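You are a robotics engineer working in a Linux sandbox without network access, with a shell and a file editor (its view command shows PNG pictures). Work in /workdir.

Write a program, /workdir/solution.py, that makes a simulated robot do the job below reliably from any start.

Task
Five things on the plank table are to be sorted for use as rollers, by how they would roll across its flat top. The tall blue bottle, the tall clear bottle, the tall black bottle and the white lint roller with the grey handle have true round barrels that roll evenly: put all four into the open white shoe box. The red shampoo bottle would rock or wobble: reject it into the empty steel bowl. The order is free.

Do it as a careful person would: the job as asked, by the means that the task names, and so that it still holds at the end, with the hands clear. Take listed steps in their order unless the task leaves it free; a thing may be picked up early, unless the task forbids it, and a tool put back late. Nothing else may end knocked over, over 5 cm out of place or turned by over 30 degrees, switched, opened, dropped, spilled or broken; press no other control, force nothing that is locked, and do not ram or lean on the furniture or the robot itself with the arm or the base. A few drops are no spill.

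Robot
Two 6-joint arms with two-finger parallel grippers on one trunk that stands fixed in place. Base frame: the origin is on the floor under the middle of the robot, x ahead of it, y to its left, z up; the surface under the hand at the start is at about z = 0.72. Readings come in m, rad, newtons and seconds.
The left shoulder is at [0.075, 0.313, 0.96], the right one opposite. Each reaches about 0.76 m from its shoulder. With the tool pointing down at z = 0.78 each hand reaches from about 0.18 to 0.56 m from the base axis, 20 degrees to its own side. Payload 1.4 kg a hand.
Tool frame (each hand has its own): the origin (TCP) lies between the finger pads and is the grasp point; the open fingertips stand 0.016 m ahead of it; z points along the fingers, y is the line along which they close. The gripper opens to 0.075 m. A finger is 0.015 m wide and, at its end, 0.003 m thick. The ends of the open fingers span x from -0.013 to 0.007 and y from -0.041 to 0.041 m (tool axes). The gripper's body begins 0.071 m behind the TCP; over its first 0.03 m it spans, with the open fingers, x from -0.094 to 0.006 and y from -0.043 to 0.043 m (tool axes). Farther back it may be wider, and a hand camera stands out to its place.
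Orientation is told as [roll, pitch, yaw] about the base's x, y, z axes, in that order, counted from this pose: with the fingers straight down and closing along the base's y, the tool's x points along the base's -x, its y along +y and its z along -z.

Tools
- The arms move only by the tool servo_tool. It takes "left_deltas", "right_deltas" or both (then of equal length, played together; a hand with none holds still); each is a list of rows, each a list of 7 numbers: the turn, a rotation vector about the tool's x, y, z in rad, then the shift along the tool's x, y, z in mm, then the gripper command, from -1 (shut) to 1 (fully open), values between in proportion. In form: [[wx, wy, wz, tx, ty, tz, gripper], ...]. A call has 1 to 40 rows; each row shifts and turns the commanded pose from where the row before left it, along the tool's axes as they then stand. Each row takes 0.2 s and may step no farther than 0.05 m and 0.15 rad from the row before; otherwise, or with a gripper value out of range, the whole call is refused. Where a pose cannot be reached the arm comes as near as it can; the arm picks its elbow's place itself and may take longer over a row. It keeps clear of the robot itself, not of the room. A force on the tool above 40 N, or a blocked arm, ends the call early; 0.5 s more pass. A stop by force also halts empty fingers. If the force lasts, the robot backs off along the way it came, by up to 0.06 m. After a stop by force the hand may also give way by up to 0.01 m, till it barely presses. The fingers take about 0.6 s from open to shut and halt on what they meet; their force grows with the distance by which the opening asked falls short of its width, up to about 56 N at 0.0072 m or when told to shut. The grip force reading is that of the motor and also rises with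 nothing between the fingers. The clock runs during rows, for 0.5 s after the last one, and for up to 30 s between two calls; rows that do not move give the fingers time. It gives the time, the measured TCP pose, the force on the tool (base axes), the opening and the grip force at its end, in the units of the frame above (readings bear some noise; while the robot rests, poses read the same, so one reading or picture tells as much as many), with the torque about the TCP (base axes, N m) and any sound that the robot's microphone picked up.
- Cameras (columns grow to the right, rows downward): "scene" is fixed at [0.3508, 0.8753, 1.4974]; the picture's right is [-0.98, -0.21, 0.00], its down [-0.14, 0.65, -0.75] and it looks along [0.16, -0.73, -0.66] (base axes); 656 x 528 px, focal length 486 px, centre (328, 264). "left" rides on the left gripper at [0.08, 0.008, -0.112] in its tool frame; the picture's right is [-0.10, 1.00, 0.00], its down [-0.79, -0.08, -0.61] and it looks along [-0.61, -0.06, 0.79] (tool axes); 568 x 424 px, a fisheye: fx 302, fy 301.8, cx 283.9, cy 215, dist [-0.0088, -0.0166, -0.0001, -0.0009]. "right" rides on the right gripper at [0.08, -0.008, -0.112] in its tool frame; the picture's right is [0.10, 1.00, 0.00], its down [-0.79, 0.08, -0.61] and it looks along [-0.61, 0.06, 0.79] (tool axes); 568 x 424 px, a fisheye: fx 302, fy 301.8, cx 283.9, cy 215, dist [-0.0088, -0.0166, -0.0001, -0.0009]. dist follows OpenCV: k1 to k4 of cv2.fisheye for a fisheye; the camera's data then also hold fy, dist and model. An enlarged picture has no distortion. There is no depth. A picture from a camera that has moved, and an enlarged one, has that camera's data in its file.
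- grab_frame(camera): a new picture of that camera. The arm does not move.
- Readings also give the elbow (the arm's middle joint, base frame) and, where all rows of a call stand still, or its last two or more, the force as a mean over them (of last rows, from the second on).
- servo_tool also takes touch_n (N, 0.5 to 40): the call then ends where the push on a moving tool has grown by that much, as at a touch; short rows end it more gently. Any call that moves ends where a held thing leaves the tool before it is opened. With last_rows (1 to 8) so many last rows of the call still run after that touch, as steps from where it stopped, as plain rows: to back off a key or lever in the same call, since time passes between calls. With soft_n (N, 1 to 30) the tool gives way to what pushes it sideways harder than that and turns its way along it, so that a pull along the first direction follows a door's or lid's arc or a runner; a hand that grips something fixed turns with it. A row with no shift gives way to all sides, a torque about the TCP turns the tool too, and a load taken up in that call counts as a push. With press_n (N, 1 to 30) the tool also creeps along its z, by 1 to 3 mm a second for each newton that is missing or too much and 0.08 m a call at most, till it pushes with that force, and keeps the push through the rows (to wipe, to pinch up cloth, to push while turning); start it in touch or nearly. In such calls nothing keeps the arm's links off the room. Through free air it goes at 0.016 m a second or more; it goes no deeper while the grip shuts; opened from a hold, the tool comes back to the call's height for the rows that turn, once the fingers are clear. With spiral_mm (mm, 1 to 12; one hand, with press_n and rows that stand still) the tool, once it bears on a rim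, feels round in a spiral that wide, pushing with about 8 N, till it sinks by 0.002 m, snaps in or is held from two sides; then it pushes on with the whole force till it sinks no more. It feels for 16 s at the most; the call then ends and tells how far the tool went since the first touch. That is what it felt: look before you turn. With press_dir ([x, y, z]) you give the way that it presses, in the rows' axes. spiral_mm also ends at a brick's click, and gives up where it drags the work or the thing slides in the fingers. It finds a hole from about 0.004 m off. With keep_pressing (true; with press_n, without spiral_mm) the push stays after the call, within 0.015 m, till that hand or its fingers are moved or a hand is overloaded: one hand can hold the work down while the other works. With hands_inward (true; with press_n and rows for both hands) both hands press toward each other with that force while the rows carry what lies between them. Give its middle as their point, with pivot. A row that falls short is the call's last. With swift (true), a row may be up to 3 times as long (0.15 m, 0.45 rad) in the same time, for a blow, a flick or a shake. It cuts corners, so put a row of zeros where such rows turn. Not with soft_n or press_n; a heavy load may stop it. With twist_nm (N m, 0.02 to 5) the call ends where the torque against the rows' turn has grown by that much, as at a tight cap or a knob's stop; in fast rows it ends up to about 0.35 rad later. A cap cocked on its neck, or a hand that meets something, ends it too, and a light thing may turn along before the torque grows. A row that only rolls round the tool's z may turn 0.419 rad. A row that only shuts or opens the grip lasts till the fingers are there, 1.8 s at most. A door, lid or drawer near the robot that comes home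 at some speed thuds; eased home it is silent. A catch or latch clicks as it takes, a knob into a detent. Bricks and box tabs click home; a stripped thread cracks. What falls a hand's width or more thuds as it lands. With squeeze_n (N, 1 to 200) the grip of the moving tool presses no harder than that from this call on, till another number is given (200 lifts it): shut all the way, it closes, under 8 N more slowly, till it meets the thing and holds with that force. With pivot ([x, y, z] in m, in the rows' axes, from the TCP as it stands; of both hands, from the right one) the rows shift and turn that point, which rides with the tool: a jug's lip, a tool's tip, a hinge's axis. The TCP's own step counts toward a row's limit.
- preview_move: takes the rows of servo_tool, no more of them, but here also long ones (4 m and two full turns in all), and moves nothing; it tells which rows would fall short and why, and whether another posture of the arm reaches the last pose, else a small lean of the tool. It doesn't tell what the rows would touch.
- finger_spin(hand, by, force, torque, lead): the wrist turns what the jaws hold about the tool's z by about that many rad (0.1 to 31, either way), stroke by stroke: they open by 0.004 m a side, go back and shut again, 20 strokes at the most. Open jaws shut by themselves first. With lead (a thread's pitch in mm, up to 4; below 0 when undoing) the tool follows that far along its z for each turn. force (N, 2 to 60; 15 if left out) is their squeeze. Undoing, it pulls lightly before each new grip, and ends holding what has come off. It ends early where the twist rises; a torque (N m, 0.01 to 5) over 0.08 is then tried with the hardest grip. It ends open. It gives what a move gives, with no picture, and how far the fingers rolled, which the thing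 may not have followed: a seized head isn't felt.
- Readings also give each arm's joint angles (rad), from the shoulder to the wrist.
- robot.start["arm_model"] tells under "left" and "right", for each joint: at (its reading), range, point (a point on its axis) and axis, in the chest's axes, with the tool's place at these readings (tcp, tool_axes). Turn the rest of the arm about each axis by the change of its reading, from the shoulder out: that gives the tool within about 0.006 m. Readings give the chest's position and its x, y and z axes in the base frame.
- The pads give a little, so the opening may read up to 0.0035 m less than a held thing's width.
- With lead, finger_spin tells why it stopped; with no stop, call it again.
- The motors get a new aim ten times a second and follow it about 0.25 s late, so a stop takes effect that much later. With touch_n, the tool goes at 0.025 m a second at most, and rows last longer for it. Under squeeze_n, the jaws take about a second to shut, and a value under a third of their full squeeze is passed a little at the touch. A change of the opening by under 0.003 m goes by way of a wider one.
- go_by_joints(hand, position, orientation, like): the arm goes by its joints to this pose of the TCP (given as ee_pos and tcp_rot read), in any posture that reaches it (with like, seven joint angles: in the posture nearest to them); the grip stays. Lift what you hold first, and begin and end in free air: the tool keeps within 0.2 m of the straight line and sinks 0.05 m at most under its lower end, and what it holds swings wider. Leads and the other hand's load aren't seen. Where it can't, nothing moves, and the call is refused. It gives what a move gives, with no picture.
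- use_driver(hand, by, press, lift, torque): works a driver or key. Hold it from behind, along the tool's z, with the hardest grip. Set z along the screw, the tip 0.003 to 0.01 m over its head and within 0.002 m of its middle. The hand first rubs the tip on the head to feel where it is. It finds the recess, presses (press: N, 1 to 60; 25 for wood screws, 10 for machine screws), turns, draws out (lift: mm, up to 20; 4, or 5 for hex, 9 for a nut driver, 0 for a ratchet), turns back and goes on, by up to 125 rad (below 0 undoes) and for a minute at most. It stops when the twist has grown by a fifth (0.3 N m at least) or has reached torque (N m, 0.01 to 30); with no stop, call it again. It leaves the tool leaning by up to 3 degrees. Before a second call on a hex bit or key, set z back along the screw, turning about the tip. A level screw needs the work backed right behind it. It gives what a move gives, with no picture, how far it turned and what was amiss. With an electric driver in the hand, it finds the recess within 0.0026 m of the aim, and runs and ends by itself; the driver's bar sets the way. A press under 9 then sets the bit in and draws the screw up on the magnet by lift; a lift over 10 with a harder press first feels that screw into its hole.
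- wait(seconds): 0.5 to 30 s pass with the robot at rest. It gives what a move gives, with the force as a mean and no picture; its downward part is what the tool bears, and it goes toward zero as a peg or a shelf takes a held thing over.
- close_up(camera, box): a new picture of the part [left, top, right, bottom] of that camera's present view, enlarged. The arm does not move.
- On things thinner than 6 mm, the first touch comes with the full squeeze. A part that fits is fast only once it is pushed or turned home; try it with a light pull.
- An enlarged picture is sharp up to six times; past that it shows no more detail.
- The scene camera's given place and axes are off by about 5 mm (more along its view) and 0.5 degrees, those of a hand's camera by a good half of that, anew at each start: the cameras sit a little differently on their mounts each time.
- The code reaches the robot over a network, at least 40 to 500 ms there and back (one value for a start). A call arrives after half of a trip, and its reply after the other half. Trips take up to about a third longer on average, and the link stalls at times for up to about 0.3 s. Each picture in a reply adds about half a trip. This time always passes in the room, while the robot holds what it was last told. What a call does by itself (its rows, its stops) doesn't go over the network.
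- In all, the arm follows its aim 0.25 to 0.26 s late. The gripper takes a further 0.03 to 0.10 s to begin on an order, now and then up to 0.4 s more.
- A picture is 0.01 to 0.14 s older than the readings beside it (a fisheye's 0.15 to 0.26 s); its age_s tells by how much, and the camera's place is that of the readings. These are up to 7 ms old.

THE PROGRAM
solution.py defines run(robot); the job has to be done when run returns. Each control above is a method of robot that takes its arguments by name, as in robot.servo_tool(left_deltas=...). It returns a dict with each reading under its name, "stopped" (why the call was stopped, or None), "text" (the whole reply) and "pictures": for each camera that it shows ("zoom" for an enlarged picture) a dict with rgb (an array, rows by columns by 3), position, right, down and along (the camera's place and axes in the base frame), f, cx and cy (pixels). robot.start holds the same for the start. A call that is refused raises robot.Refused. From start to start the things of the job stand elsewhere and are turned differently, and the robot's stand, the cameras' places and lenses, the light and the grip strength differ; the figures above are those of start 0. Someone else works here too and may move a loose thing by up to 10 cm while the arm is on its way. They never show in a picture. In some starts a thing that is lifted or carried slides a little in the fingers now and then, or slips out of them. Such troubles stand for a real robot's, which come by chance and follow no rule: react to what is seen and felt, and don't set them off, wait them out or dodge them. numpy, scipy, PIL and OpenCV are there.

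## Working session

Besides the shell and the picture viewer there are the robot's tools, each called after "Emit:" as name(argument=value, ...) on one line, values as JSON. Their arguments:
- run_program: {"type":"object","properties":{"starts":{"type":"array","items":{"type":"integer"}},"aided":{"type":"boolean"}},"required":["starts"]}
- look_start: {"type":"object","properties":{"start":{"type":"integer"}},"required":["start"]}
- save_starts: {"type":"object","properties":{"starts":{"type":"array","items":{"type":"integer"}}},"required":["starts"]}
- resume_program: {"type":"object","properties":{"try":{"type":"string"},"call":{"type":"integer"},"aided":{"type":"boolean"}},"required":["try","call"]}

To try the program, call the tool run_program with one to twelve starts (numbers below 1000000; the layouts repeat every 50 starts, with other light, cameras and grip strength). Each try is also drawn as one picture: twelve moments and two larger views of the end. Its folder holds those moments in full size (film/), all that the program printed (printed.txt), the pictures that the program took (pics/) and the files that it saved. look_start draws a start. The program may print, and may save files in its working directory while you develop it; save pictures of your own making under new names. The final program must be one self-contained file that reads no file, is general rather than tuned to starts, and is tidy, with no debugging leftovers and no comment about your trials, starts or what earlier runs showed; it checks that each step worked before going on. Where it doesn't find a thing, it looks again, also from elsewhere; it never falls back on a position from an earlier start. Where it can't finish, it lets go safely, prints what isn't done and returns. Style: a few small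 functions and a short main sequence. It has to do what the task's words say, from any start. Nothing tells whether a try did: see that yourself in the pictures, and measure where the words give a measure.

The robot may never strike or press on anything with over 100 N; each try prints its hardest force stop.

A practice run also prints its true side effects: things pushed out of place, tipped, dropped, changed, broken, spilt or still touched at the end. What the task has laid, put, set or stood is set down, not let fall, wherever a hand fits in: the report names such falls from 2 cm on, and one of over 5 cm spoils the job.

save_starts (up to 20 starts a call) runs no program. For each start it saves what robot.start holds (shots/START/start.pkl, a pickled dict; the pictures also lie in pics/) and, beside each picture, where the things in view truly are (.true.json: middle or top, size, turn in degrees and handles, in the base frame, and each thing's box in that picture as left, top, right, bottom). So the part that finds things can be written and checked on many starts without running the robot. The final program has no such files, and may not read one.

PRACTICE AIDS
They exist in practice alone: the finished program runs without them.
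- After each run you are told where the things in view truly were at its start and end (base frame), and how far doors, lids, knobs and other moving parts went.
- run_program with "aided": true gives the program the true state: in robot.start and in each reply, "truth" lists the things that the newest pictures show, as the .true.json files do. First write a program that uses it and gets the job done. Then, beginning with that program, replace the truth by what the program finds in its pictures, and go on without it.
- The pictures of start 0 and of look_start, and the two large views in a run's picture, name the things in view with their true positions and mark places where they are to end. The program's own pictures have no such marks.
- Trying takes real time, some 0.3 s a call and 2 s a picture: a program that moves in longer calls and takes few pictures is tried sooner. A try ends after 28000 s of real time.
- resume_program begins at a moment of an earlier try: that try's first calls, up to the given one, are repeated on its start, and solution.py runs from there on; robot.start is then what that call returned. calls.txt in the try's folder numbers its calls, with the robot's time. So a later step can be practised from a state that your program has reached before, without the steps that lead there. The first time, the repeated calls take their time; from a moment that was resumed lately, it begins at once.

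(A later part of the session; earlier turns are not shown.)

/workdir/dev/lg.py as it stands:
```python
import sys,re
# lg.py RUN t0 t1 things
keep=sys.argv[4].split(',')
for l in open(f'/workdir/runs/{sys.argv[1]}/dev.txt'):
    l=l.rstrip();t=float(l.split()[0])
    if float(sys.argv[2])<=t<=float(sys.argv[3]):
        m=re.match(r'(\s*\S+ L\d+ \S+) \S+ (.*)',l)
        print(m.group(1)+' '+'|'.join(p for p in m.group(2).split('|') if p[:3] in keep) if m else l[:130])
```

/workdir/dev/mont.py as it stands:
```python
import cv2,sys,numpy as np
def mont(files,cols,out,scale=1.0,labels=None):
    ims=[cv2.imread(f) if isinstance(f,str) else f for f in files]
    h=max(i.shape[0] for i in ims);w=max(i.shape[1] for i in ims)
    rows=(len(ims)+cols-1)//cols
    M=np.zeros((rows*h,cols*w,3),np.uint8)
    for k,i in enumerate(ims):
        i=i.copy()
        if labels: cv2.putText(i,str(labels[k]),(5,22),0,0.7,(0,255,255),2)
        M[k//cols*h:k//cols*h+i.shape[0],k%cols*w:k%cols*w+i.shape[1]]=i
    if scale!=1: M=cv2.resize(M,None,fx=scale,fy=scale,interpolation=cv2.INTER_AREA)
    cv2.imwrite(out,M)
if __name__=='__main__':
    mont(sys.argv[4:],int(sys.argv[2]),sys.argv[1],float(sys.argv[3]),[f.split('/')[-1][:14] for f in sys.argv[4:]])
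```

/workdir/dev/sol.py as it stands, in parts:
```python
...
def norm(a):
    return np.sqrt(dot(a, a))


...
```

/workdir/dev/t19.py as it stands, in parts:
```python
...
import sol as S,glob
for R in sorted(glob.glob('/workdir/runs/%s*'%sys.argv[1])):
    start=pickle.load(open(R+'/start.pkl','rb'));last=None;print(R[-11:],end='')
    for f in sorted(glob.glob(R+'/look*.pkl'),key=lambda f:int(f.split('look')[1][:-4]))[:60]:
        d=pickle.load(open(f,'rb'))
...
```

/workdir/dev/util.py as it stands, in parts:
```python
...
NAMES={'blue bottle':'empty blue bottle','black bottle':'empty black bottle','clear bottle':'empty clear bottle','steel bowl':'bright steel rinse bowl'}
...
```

View /workdir/dev/m1.png

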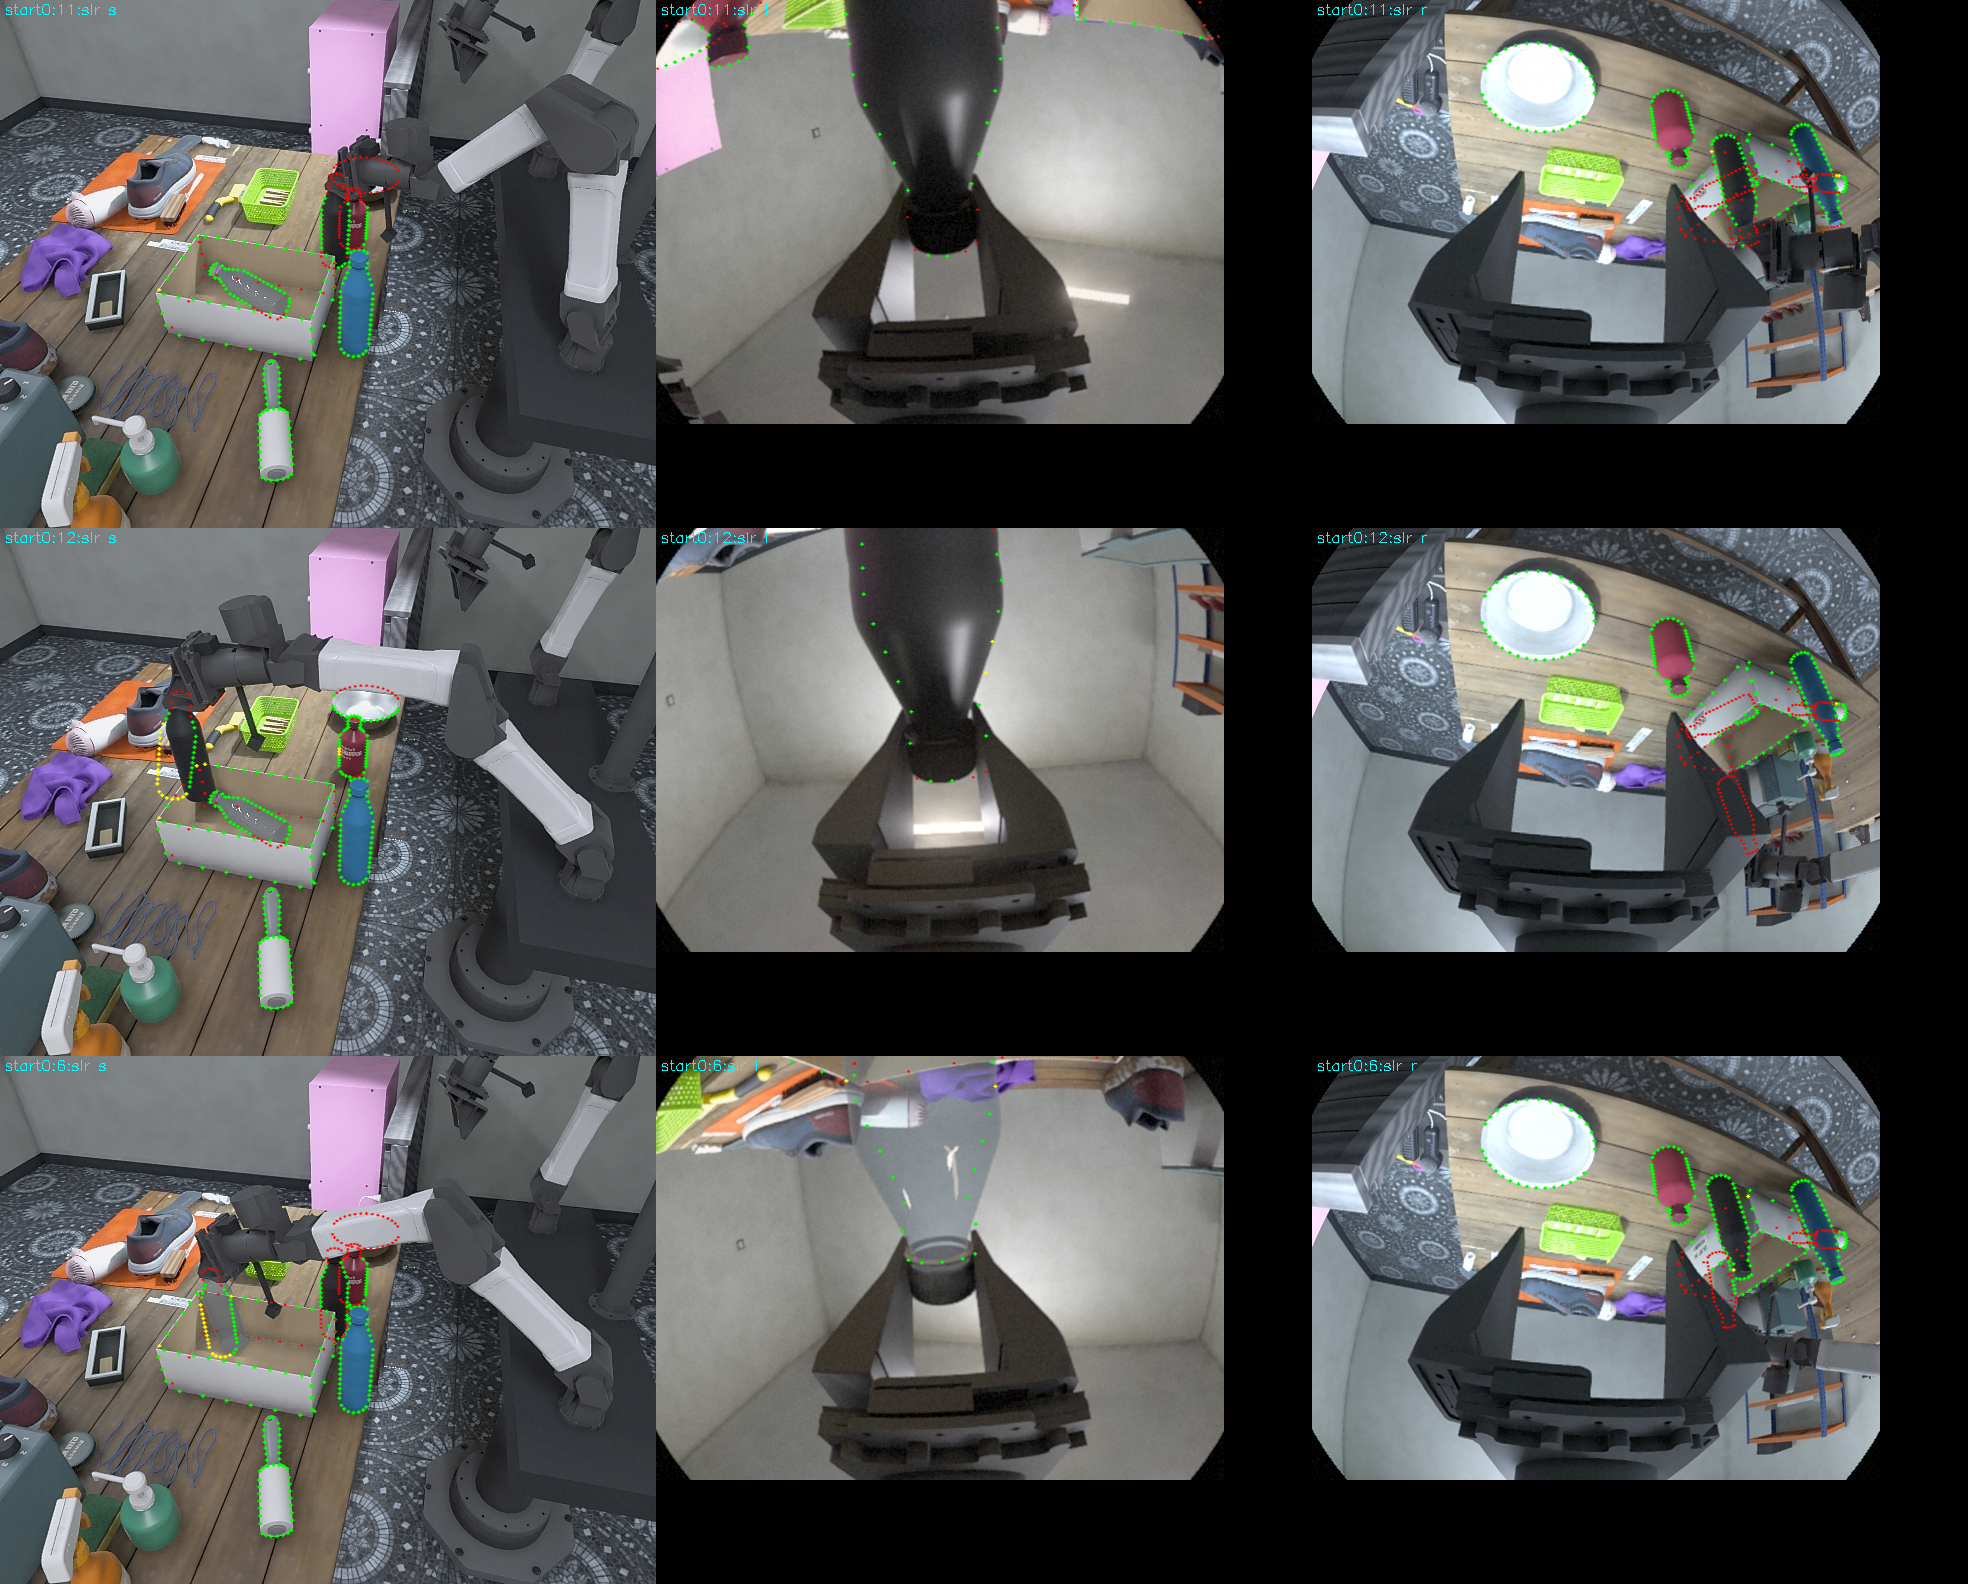

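```bash
cd /workdir/dev; cat > mv.py <<'E'
from util import *
import glob
for R in sorted(glob.glob('/workdir/runs/%s*'%sys.argv[1])):
    last={};out=[]
    for f in sorted(glob.glob(R+'/look*.pkl'),key=lambda f:int(f.split('look')[1][:-4])):
        d=pickle.load(open(f,'rb'));held=NAMES.get(d['after']['held'],d['after']['held'])
        for n,o in d['truth'].items():
            if n=='lid' or 'peg' in n: continue
            c=np.array(o['centre'])
            if n in last and last[n] is not None and n!=held and np.linalg.norm(c-last[n])>.003: out.append('L%s %s %s %s'%(f.split('look')[1][:-4],d['tag'][:5],n.replace('empty ','')[:5],','.join('%d'%x for x in ((c-last[n])*1000).round())))
            last[n]=None if n==held else c
    print(R.split('/')[-1],' | '.join(out[:14]))
E
python3 mv.py 010; python3 lg.py 010_start2 310 560 sho,lin | cut -c1-100; python3 lg.py 010_start11 236 345 sho,cle | cut -c1-100
```

```text
010_start0 L12 put shoel -98,-7,0 | L15 set_d shoe  5,0,0 | L15 set_d clear 5,0,0 | L16 surve shoe  43,1,0 | L16 surve clear 44,2,0 | L30 put shoel 98,7,0 | L37 take lint  46,52,0
010_start11 L24 put shoe  0,-9,0 | L31 put shoe  10,1,0 | L40 set_d shoe  -27,1,0 | L40 set_d clear -37,0,0 | L41 put shoe  -12,1,0 | L41 put clear -14,2,0 | L45 put shoe  -87,13,0 | L45 put clear -119,17,0 | L45 put blue  -28,23,0 | L46 put shoe  -28,10,29 | L46 put clear -66,24,0 | L46 put blue  -509,321,-809 | L48 surve lint  -3,19,0 | L48 surve shoe  -191,-33,-652
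010_start2 L20 take shoel -98,-7,0 | L21 reach shoel 98,7,0 | L23 put shoel -98,-7,0 | L27 set_d shoel 98,7,0 | L29 take lint  16,48,0 | L65 set_d shoe  -9,-3,0 | L65 set_d black -8,-2,0 | L65 set_d clear -12,-3,0 | L65 set_d blue  -4,-4,0 | L66 put shoe  -6,0,0 | L66 put black -5,1,0 | L66 put clear -7,1,0 | L66 put blue  -3,0,0 | L69 put shoel -98,-7,0
010_start25 L18 set_d shoe  -5,-2,0 | L18 set_d clear 0,0,3 | L19 put shoe  -47,-31,0 | L19 put clear -47,-7,-3 | L20 put shoe  -6,-2,0 | L20 put clear -8,-1,0 | L26 surve shoe  -13,-3,0 | L26 surve clear -53,53,0 | L35 set_d black -15,9,0 | L35 set_d clear -15,7,-1 | L36 surve shoe  -2,-5,0 | L36 surve black 1,-7,-1 | L36 surve clear -2,-4,0 | L37 take shoel 98,7,0
010_start27 L24 set_d clear -3,0,0 | L26 take shoel 98,8,0
010_start8 L25 set_d shoel 98,7,0 | L26 put shoel -98,-7,0 | L40 reach shoel 98,7,0 | L42 put shoel -98,-7,0 | L44 set_d shoel 98,7,0 | L53 reach lint  -7,90,0
310.6 L28 survey sho -3,0,0 1.5/77|lin -5,0,0 2.7/71
310.6 MOVE lint roller left merit 10 h 0.181 gamma -175 staged
319.4 L29 take sho -4,1,0 1.3/79|lin -11,1,0 2.2/67
319.4 SETBACK the lint roller is not where it was
328.2 L30 survey sho -4,1,0 1.5/77|lin -9,1,0 2.8/70
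328.2 MOVE lint roller left merit 11 h 0.067 gamma 140 staged
337.3 L31 take sho -5,2,0 1.4/80|lin -8,3,0 2.6/64
345.4 L32 reach_ sho -5,1,0 1.3/77|lin -7,3,0 2.4/52
354.1 L33 reach_ sho -5,1,0 1.3/79|lin -7,2,0 2.4/56
354.1 GRASP off [-2.   1.1 -0.5] rot 8
366.4 L34 put sho -5,1,0 1.3/77|lin -5,1,-2 2.1/46
373.1 L35 put sho -5,1,0 1.2/77|lin -8,2,0 2.0/63
373.1 SETBACK the red shampoo bottle is not where it was
373.1 L36 put sho -5,1,0 1.2/77|lin -7,1,0 2.0/60
386.0 L37 put sho -4,1,0 1.2/78|lin -7,1,0 2.0/60
393.4 L38 set_do sho -4,0,0 1.2/76|lin -7,1,0 2.0/57
393.4 SETBACK the black bottle is not where it was
400.6 L39 put sho -4,0,0 1.2/78|lin -7,2,-1 2.0/62
408.2 L40 put sho -4,0,0 1.2/75|lin -6,1,0 2.1/60
408.2 SETBACK the black bottle is not where it was
408.2 L41 put sho -4,0,0 1.2/76|lin -7,0,-1 2.0/60
421.2 L42 put sho -4,0,0 1.2/76|lin -6,1,0 2.1/59
428.1 L43 set_do sho -4,0,0 1.2/75|lin -6,0,0 2.1/58
428.1 SETBACK the black bottle is not where it was
434.8 L44 put sho -4,0,0 1.2/78|lin -7,0,0 2.1/62
442.2 L45 put sho -4,0,0 1.3/78|lin -5,0,-1 2.0/53
442.2 L46 set_do sho -4,0,0 1.3/79|lin -4,0,-1 2.0/52
442.2 SETBACK the black bottle is not where it was
448.8 L47 put sho -4,0,0 1.3/77|lin -3,0,-1 2.0/51
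453.3 L48 put sho -4,1,0 1.3/76|lin -3,0,-1 2.0/50
458.9 L49 set_do sho -4,0,0 1.3/79|lin -1,0,-2 2.0/53
465.9 RELEASE lint roller at [683. 364. 746.] tilt 90.7 w 0.0508
474.2 L50 survey sho -4,0,0 1.6/78|lin -6,1,0 2.8/70
474.2 MOVE lint roller left merit 8 h 0.068 gamma 155 staged
483.8 L51 take sho -4,0,0 1.3/77|lin -6,2,0 2.6/64
492.1 L52 reach_ sho -4,0,0 1.2/78|lin -6,1,0 2.2/62
498.0 L53 reach_ sho -5,0,0 1.2/79|lin -6,1,0 2.4/57
498.0 GRASP off [ 1.4  0.4 -2.2] rot 3
506.8 L54 put sho -4,0,0 1.2/77|lin -6,0,-1 2.0/59
514.8 L55 put sho -5,0,0 1.0/78|lin -9,3,-1 2.2/60
518.9 L56 set_do sho -5,0,0 1.0/78|lin -8,1,0 2.1/59
518.9 SETBACK the black bottle is not where it was
525.7 L57 put sho -6,0,0 1.0/78|lin -8,1,0 2.1/61
537.1 L58 put sho -5,0,0 1.1/77|lin -5,0,-1 2.0/63
541.5 L59 set_do sho -6,0,0 1.2/75|lin -8,0,14 2.0/37
554.6 RELEASE lint roller at [620. 302. 747.] tilt 90.3 w 0.0508
236.3 L24 put sho -5,-1,0 1.3/85|cle 0,-1,12 1.5/42
236.3 L25 set_do sho -5,-1,0 1.3/85|cle 0,-2,12 1.5/43
247.2 RELEASE clear bottle at [521.  84. 730.] tilt 2.5 w 0.0306
256.9 L26 survey sho -5,-1,0 1.6/80|cle -6,-1,1 1.9/76
256.9 MOVE clear bottle right merit 19 h 0.187 gamma 10
267.1 L27 take sho -5,-1,0 1.3/81|cle -6,0,1 1.6/81
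275.2 L28 reach_ sho -4,-1,0 1.3/78|cle -6,0,1 1.5/80
280.6 L29 reach_ sho -4,-1,0 1.3/76|cle -6,-1,1 1.5/79
280.6 GRASP off [0.  0.4 0.9] rot 10
285.8 L30 put sho -4,-1,0 1.3/83|cle -5,-1,1 1.5/68
303.2 L31 put sho -10,-1,0 1.1/79|cle -3,-1,-6 1.5/55
311.7 L32 set_do sho -6,-1,0 1.3/77|cle -5,-2,-2 1.3/57
318.9 RELEASE clear bottle at [681. -11. 720.] tilt 0.4 w 0.0304
328.0 L33 survey sho -5,-1,0 1.6/77|cle -6,-1,0 1.0/72
328.0 MOVE black bottle left merit 20 h 0.207 gamma 25
336.1 L34 take sho -6,0,0 1.3/79|cle -6,0,0 1.3/70
336.1 SETBACK the clear bottle is not where it was
```

```bash
cd /workdir/dev; wc -l p1.py p2.py p3.py p4.py wrap.py util.py; cat p1.py
```

```text
  385 p1.py
  361 p2.py
  161 p3.py
  151 p4.py
   65 wrap.py
   55 util.py
 1178 total
"""Put three tall bottles and a lint roller into the shoe box, and the shampoo into the bowl.

The things are found by fitting their outlines to the pictures of all three cameras; the same
fit tells how far each arm truly is from its readings. Poses are 4 x 4 matrices in the base
frame, and most functions take whole arrays of them.
"""
import cv2
import numpy as np
from scipy.spatial.transform import Rotation

TABLE, TABLE_WIDTH, FLOOR = 0.72, 1.26, 0.003
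AREA = (0.28, 0.92, -0.68, 0.68)
X, Y, Z = np.eye(3)
RANDOM = np.random.default_rng(0)


# ---------------------------------------------------------------- geometry

def dot(a, b):
    return np.einsum("...i,...i->...", a, b)


def norm(a):
    return np.sqrt(dot(a, a))


def unit(a):
    return a / (norm(a)[..., None] + 1e-9)


def ramp(value, zero, one):
    return np.clip((value - zero) / (one - zero), 0, 1)


def grid(*axes):
    return np.stack(np.meshgrid(*axes, indexing="ij"), -1).reshape(-1, len(axes))


def shift(offset):
    pose = np.tile(np.eye(4), np.shape(offset)[:-1] + (1, 1))
    pose[..., :3, 3] = offset
    return pose


def turn(axis, angle=1.0):
    vector = np.asarray(angle)[..., None] * axis
    pose = shift(0 * vector)
    pose[..., :3, :3] = Rotation.from_rotvec(vector.reshape(-1, 3)).as_matrix().reshape(pose[..., :3, :3].shape)
    return pose


def apply(pose, points):
    return points @ np.swapaxes(pose[..., :3, :3], -1, -2) + pose[..., None, :3, 3]


def invert(pose):
    back = shift(-np.einsum("...ji,...j->...i", pose[..., :3, :3], pose[..., :3, 3]))
    back[..., :3, :3] = np.swapaxes(pose[..., :3, :3], -1, -2)
    return back


def nudge(pose, twist):
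    """The pose turned about its own origin by twist[:3] and shifted by twist[3:] (base axes)."""
    moved = turn(twist[..., :3]) @ pose
    moved[..., :3, 3] = pose[..., :3, 3] + twist[..., 3:]
    return moved


def twist_between(start, end):
    rotation = end[..., :3, :3] @ np.swapaxes(start[..., :3, :3], -1, -2)
    return np.concatenate([Rotation.from_matrix(rotation).as_rotvec(), end[..., :3, 3] - start[..., :3, 3]], -1)


def apart(start, end):
    """How far two poses are apart, a radian counting as 0.1 m."""
    return norm(twist_between(start, end) * np.repeat([0.1, 1], 3))


def climb(score, points, spread, rounds=4, keep=48):
    """Random search for the best point; score(points, fineness) may sharpen as the search narrows."""
    for step in range(rounds + 1):
        values = np.concatenate([score(part, 0.6 ** step) for part in np.array_split(points, len(points) // 4000 + 1)])
        best = points[np.argsort(-values)[:max(keep >> step, 4)]]
        noise = RANDOM.normal(size=(8 * keep, points.shape[1])) * 0.55 ** step
        points = np.vstack([best, np.resize(best, noise.shape) + noise @ spread])
    return best[0]


# ---------------------------------------------------------------- the things

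BLUE, RED, BLACK, GREY, WHITE, PLAIN, BROWN, VIVID = range(8)


class Round:
    """A body of revolution about its z axis, with the origin under its foot.

    profile: (height, radius) from foot to top; tints: (height it begins at, tint);
    rims: (height, +1 or -1) of the circles that face up or down; holds: heights to grip it at.
    """

    def __init__(self, name, profile, tints, rims, holds=(), hollow=False):
        self.name, self.holds, self.hollow, self.pose = name, holds, hollow, None
        self.heights, self.radii = np.array(profile).T
        self.length, self.width = self.heights[-1], self.radii.max()
        along = np.arange(0.012, self.length - 0.003, self.length / 17)
        slope = (self.radius(along + 0.002) - self.radius(along - 0.002)) / 0.004
        sides = [(h, s, side, 0) for h, s in zip(along, slope) for side in (-1, 1) if abs(s) < 1.2 and not hollow]
        arcs = [(h, 0, 2.7 * ((k + 0.5) / count - 0.5), end) for h, end in rims
                for count in [min(int(self.radius(h) / 0.005) + 2, 15)] for k in range(count)]
        self.marks = np.array(sides + arcs).T
        self.tints = np.array([[tint for start, tint in tints if start <= h][-1] for h in self.marks[0]])
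        steps = np.arange(0.012, self.length, 0.016)
        self.balls = np.array([(0, 0, h, self.radius(h)) for h in steps])
        if hollow:
            self.balls = np.array([(r * np.cos(a), r * np.sin(a), h - 0.008, 0.01) for a in np.arange(0, 6.28, 0.14)
                                   for h in (0.025, 0.04, self.length) for r in [self.radius(h) - 0.008]])

    def radius(self, height):
        return np.interp(height, self.heights, self.radii)

    def outline(self, eye):
        """Seen from eye (own frame): outline points, their tangents, points just inside, tints, and which exist."""
        height, slope, angle, end = self.marks
        radius, over = self.radius(height), eye[..., 2:] - height
        cos = np.where(end, 0, (radius + slope * over) / (norm(eye[..., :2])[..., None] + 1e-6))
        angle = np.where(end, angle + np.pi * (end * over > 0), angle * np.arccos(np.clip(cos, -1, 1)))
        angle = angle + np.arctan2(eye[..., 1:2], eye[..., :1])
        out = np.stack([np.cos(angle), np.sin(angle), 0 * angle], -1)
        points = height[:, None] * Z + radius[:, None] * out
        tangents = np.where(end[:, None], out[..., [1, 0, 2]] * [-1, 1, 0], Z + slope[:, None] * out)
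        return points, tangents, points - 0.007 * out - 0.004 * end[:, None] * Z, self.tints, np.abs(cos) < 0.9

    def contains(self, point):
        return norm(point[..., :2] - self.pose[:2, 3]) < 0.75 * self.width


class Box:
    """An open box with the origin under the middle of its floor."""

    hollow, heights, radii = True, 0.0, 0.0

    def __init__(self, name, size):
        self.name, self.pose, self.length = name, None, size[2]
        self.half = np.array(size[:2]) / 2 - 0.002
        marks, balls = [], []
        for out in (X, Y, -X, -Y):
            along = np.cross(Z, out)
            wall, reach = out * (np.abs(out[:2]) @ self.half), np.abs(along[:2]) @ self.half
            for s in np.linspace(-0.9, 0.9, int(reach / 0.014)) * reach:
                marks.append((wall + s * along + self.length * Z, along, -Z, out, 0 * Z))
            for s in np.linspace(-0.85, 0.85, int(reach / 0.025)) * reach:
                marks.append((wall + 0.002 * out + s * along, along, Z, out, out))
            for side, h in grid([-1, 1], [0.025, 0.06, 0.095]):
                marks.append((wall + 0.002 * out + side * (reach + 0.002) * along + h * Z, Z, -side * along, out, out))
            balls += [(*(wall + s * along + h * Z), 0.005) for s, h in
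                      grid(np.arange(-reach, reach, 0.009), np.linspace(0.004, self.length - 0.004, 13))]
        self.marks, self.balls = np.swapaxes(marks, 0, 1), np.array(balls)

    def outline(self, eye):
        points, tangents, inward, out, face = self.marks
        sight = eye[..., None, :] - points
        return (points + 0 * sight, tangents + 0 * sight, points + 0.012 * inward + 0 * sight,
                np.where(dot(sight, out) > 0, PLAIN, BROWN), dot(sight, face) >= 0.03 * norm(face))

    def contains(self, point):
        return (np.abs((point - self.pose[:3, 3]) @ self.pose[:3, :2]) < self.half).all(-1)


def bottle(name, height, shoulder, radius, cap, tint):
    profile = [(0, radius - 0.003), (0.005, radius), (shoulder, radius), (height - 0.025, 0.0135),
               (height - 0.0215, 0.0135), (height - 0.021, cap), (height, cap)]
    return Round(name, profile, [(0, tint)], [(0.001, -1), (height, 1)], holds=[height - 0.011])


def lint_roller(name):
    profile = [(0, 0.0245), (0.001, 0.0255), (0.1, 0.0255), (0.1001, 0.0155), (0.125, 0.0108), (0.14, 0.0115),
               (0.165, 0.0135), (0.19, 0.0145), (0.207, 0.012), (0.214, 0.007), (0.217, 0.002)]
    return Round(name, profile, [(0, PLAIN), (0.003, WHITE), (0.099, PLAIN)], [(0.001, -1), (0.1, 1), (0.2155, 1)],
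                 holds=[0.178, 0.065])


def middle(thing, pose=None):
    pose = thing.pose if pose is None else pose
    return pose[..., :3, 3] + thing.length / 2 * pose[..., :3, 2]


def resting(thing, places, floor=TABLE):
    """Poses on the floor from rows of (x, y) of the middle, heading and tilt of the axis."""
    tilt = places[..., 3:]
    pose = turn(Z, places[..., 2]) @ turn(Y, tilt[..., 0])
    pose[..., :2, 3] = places[..., :2] - thing.length / 2 * pose[..., :2, 2]
    pose[..., 2, 3] = floor + (thing.radii * np.abs(np.sin(tilt)) - thing.heights * np.cos(tilt)).max(-1)
    return pose


def balls_of(thing, pose):
    centres = apply(pose, thing.balls[:, :3])
    return np.concatenate([centres, 0 * centres[..., :1] + thing.balls[:, 3:]], -1)


# ---------------------------------------------------------------- the arms' build

LINKS = [((0, 0, 0), Z), ((0.02, 0, 0), Y), ((0, 0, 0.264), Y), ((0, 0, 0.2522), Y), ((0, 0, 0.074), -X), ((0, 0, 0), Z)]
TCP = np.array([0.044, 0, 0.1662])
LIMITS = np.array([(-1.6, 1.6), (-1.4, 2.0), (0.38, 2.76), (-1.28, 1.76), (-1.4, 1.4), (-1.95, 1.95)])
OPEN = 0.075


def base_of(side):
    return np.array([0.06, 0.3 * side, 0.96])


def chain(side, joints):
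    """The frames of the six joints and of the tool."""
    frames = [shift(base_of(side))]
    for k, (offset, axis) in enumerate(LINKS):
        frames.append(frames[-1] @ shift(offset) @ turn(axis, joints[..., k]))
    return frames[1:] + [frames[-1] @ shift(TCP)]


def joints_for(side, pose):
    wrist = pose[..., :3, 3] - pose[..., :3, :3] @ TCP - base_of(side)
    out, x, z = unit(wrist * [1, 1, 0]), pose[..., :3, 0], pose[..., :3, 2]
    pitch = np.arctan2(dot(z, out), z[..., 2]) % (2 * np.pi)
    shoulder, upper, fore, hand = (norm(np.array(offset)) for offset, _ in LINKS[1:5])
    far, high = dot(wrist, out) - shoulder - hand * np.sin(pitch), wrist[..., 2] - hand * np.cos(pitch)
    bend = np.arccos(np.clip((far ** 2 + high ** 2 - upper ** 2 - fore ** 2) / (2 * upper * fore), -1, 1))
    lift = np.arctan2(far, high) - np.arctan2(fore * np.sin(bend), upper + fore * np.cos(bend))
    under = np.cos(pitch)[..., None] * out - np.sin(pitch)[..., None] * Z
    return np.stack([np.arctan2(out[..., 1], out[..., 0]), lift, bend, pitch - lift - bend,
                     np.arcsin(np.clip(dot(z, np.cross(Z, out)), -1, 1)),
                     np.arctan2(dot(np.cross(under, x), z), dot(under, x))], -1)


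def slack(joints):
    return np.minimum(joints - LIMITS[:, 0], LIMITS[:, 1] - joints).min(-1)


def hand_balls(opening, steps):
    """Fingers, body and camera as balls (x, y, z, radius) in the tool's frame."""
    corners = np.array([(-0.001, 0.001, 0.01, 0.007), (-0.003, 0.006, -0.06, 0.011),
                        (-0.003, 0.024, -0.058, 0.011), (-0.086, 0.005, -0.064, 0.011)]) + [0, opening / 2, 0, 0]
    shares = grid(*[range(steps + 1)] * 4)
    finger = shares[shares.sum(1) == steps] @ corners / steps
    body = [(x, y, -0.087, 0.02) for x, y in grid(np.linspace(-0.012, -0.076, steps), np.linspace(-0.03, 0.03, steps))]
    motor = [(-0.044, 0, z, 0.034) for z in (-0.12, -0.155, -0.19)]
    camera = [(0.01, 0, -0.117, 0.009), (0.034, 0, -0.116, 0.009), (0.056, 0, -0.115, 0.009), (0.084, 0, -0.117, 0.021)]
    return np.vstack([finger, finger * [1, -1, 1, 1], body, motor, camera])


def arm_balls(side, joints, opening, steps=3):
    frames = chain(side, joints)
    along = np.linspace(0, 0.26, 2 * steps)
    parts = [(frames[6], hand_balls(opening, steps)),
             (frames[3], np.array([(0, 0, 0, 0.042), (-0.05, 0, 0.074, 0.042)])),
             (frames[2], np.array([(-0.05 + 0.19 * s, 0, s, 0.038) for s in along])),
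             (frames[1], np.array([(0, 0, s, 0.04) for s in along]))]
    centres = np.concatenate([apply(frame, balls[:, :3]) for frame, balls in parts], -2)
    return np.concatenate([centres, 0 * centres[..., :1] + np.vstack([balls[:, 3:] for _, balls in parts])], -1)


# ---------------------------------------------------------------- pictures

def tint_maps(rgb):
    """For each tint, how well each pixel fits it (0 to 1)."""
    r, g, b = np.moveaxis(np.log(cv2.GaussianBlur(rgb, (0, 0), 1.3) + 8), -1, 0)
    light, warm, green = (r + g + b) / 3, r - b, g - (r + b) / 2
    neutral = (np.abs(warm) < 0.25) & (np.abs(green) < 0.1) & (light > 3.6)
    if neutral.any():
        warm, green = warm - np.median(warm[neutral]), green - np.median(green[neutral])
    plain, dull = (ramp(np.abs(warm), limit + 0.15, limit) * ramp(np.abs(green), 0.22, 0.12) for limit in (0.18, 0.32))
    return np.stack([ramp(warm, -0.3, -0.6), ramp(green, -0.15, -0.3) * ramp(warm, 0, 0.2), dull * ramp(light, 4.3, 3.9),
                     plain * ramp(light, 3.6, 4.0), plain * ramp(light, 4.3, 4.8), plain * ramp(light, 3.2, 3.6),
                     ramp(warm, 0.05, 0.2) * ramp(np.abs(green), 0.25, 0.15),
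                     (light > 3.3) & ((np.abs(green) > 0.2) | (np.abs(warm - 0.25) > 0.75))])


def contrast_channels(rgb):
    grey = rgb.mean(-1, keepdims=True)
    return grey + 2 * (rgb - grey)


def edge_maps(rgb):
    """At blurs of 1, 2, 4 ... pixels: the edges' direction, as cosine and sine of the doubled angle."""
    maps = []
    for blur in 2.0 ** np.arange(5):
        soft = cv2.GaussianBlur(contrast_channels(rgb), (0, 0), blur)
        dv, du = np.gradient(soft, axis=(0, 1)) * (blur / (soft.mean(-1, keepdims=True) + 25))
        uu, vv, uv = dot(du, du), dot(dv, dv), dot(du, dv)
        maps.append(np.stack([uu - vv, 2 * uv], -1) / (uu + vv + 0.04 ** 2)[..., None])
    return np.stack(maps)


class Mount:
    """What carries the scene camera. error is how far it is off its given place."""

    SPREAD, DRIFT, KEEP = np.array([0.006] * 3 + [0.004] * 3), np.full(6, 0.0003), np.ones(6)

    def __init__(self, name, picture):
        self.name, self.anchor, self.error = name, shift(picture["position"]), np.zeros(6)

    def correction(self, error):
        return nudge(self.anchor, error) @ invert(self.anchor)


class View:
    def __init__(self, picture, mount):
        self.picture, self.mount, self.rgb = picture, mount, picture["rgb"].astype(np.float32)
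        self.given = shift(picture["position"])
        self.given[:3, :3] = Rotation.from_matrix(np.transpose([picture[k] for k in ("right", "down", "along")])).as_matrix()
        self.tints, self.edges = tint_maps(self.rgb), edge_maps(self.rgb)
        self.sharp = cv2.GaussianBlur(contrast_channels(self.rgb), (0, 0), 0.8)
        self.size, self.depths = np.array(self.rgb.shape[1::-1]), {}

    def camera(self, error=None):
        return self.mount.correction(self.mount.error if error is None else error) @ self.given

    def pixels(self, points):
        """Pixel places of points given in the camera's frame."""
        lens, points = self.picture, points.astype(np.float32)
        scale = 1 / np.maximum(points[..., 2], 1e-3)
        if lens.get("model") == "fisheye":
            off = norm(points[..., :2]) + 1e-9
            angle = np.arctan2(off, points[..., 2])
            bent = np.polyval(np.float32([*lens["dist"][::-1], 1]), np.minimum(angle, 1.2) ** 2)
            scale = angle * bent / off
        focal = np.float32([lens["f"], lens.get("fy", lens["f"])])
        return points[..., :2] * scale[..., None] * focal + np.float32([lens["cx"] - 0.5, lens["cy"] - 0.5])

    def index(self, pixels):
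        return tuple(np.clip(pixels[..., k] + 0.5, 0, self.size[k] - 1).astype(int) for k in (1, 0))

    def cover(self, thing, balls):
        """Note how far off the nearest of these balls is at each pixel; they may hide the thing."""
        centres = apply(invert(self.camera()), balls[:, :3])
        far, depth = norm(centres), np.full(self.size[::-1], 9, np.float32)
        spots, radii = self.pixels(centres), self.picture["f"] * balls[:, 3] / far
        for k in np.argsort(-far):
            if centres[k, 2] > 0.3 * far[k] and far[k] > 0.035:
                cv2.circle(depth, (int(spots[k, 0]), int(spots[k, 1])), int(1.08 * radii[k]) + 2, float(far[k]), -1)
        depth[:4] = depth[-4:] = depth[:, :4] = depth[:, -4:] = 0
        if self.picture.get("model") == "fisheye":
            cv2.circle(depth, (int(self.picture["cx"]), int(self.picture["cy"])), int(1.25 * self.picture["f"]),
                       0, int(0.4 * self.picture["f"]))
        self.depths[thing] = depth

    def trace(self, thing, seen_as):
        """The outline of a thing with the poses seen_as in the camera's frame."""
        points, tangents, inner, tints, exist = thing.outline(invert(seen_as)[..., :3, 3])
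        spots = apply(seen_as, points)
        pixels, far = self.pixels(spots), norm(spots)
        normals = unit(self.pixels(apply(seen_as, points + 0.002 * tangents)) - pixels)[..., ::-1] * [1, -1]
        shown = exist & (self.depths[thing][self.index(pixels)] > far)
        return points, pixels, normals, far, shown, self.tints[(tints, *self.index(self.pixels(apply(seen_as, inner))))]

    def match(self, thing, seen_as, blur):
        """How many outline points are in sight, and how many of them lie on an edge of the right tint."""
        _, pixels, normals, far, shown, tinted = self.trace(thing, seen_as)
        level = np.clip(np.log2(blur * self.picture["f"] / far) + 0.5, 0, 4).astype(int)
        edge = self.edges[(level, *self.index(pixels))]
        edge = edge[..., 0] * (normals[..., 0] ** 2 - normals[..., 1] ** 2) + edge[..., 1] * 2 * normals.prod(-1)
        return np.stack([shown.sum(-1), (shown * tinted * (0.25 + 0.75 * edge)).sum(-1)]) / shown.shape[-1]

    def misses(self, thing, seen_as, reach):
        """Outline points, their normals, how many pixels along these the nearest edge lies, and weights."""
        points, pixels, normals, far, shown, tinted = self.trace(thing, seen_as)
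        reach = np.clip(reach * self.picture["f"] / far, 250 * reach + 1.5, 1500 * reach + 2)
        steps = np.linspace(-1, 1, 33)
        line = pixels[:, None] + (reach[:, None] * steps)[..., None] * normals[:, None]
        ahead, behind = (cv2.remap(self.sharp, np.float32(line + s * normals[:, None]), None, cv2.INTER_LINEAR) for s in (0.8, -0.8))
        rise = norm(ahead - behind)
        best = (rise * (1 - 0.5 * steps ** 2)).argmax(1)
        strength = (rise / ((ahead + behind).mean(-1) / 2 + 25))[np.arange(len(best)), best]
        weights = shown * (0.15 + 0.85 * tinted) * ramp(strength, 0.04, 0.2) * (1 - steps[best] ** 2) ** 2
        return points, normals * shown[:, None], reach * steps[best], weights / (2.5 ** 2 + (0.0012 * self.picture["f"] / far) ** 2)


def tally(views, thing, poses, blur):
    return sum(view.match(thing, invert(view.camera()) @ poses, blur) for view in views)


def evidence(views, thing, poses, blur):
    """Above 0 where the pictures speak for the thing at these poses, below 0 where they speak against."""
    shown, matched = tally(views, thing, poses, blur)
    return matched - 0.35 * shown
```

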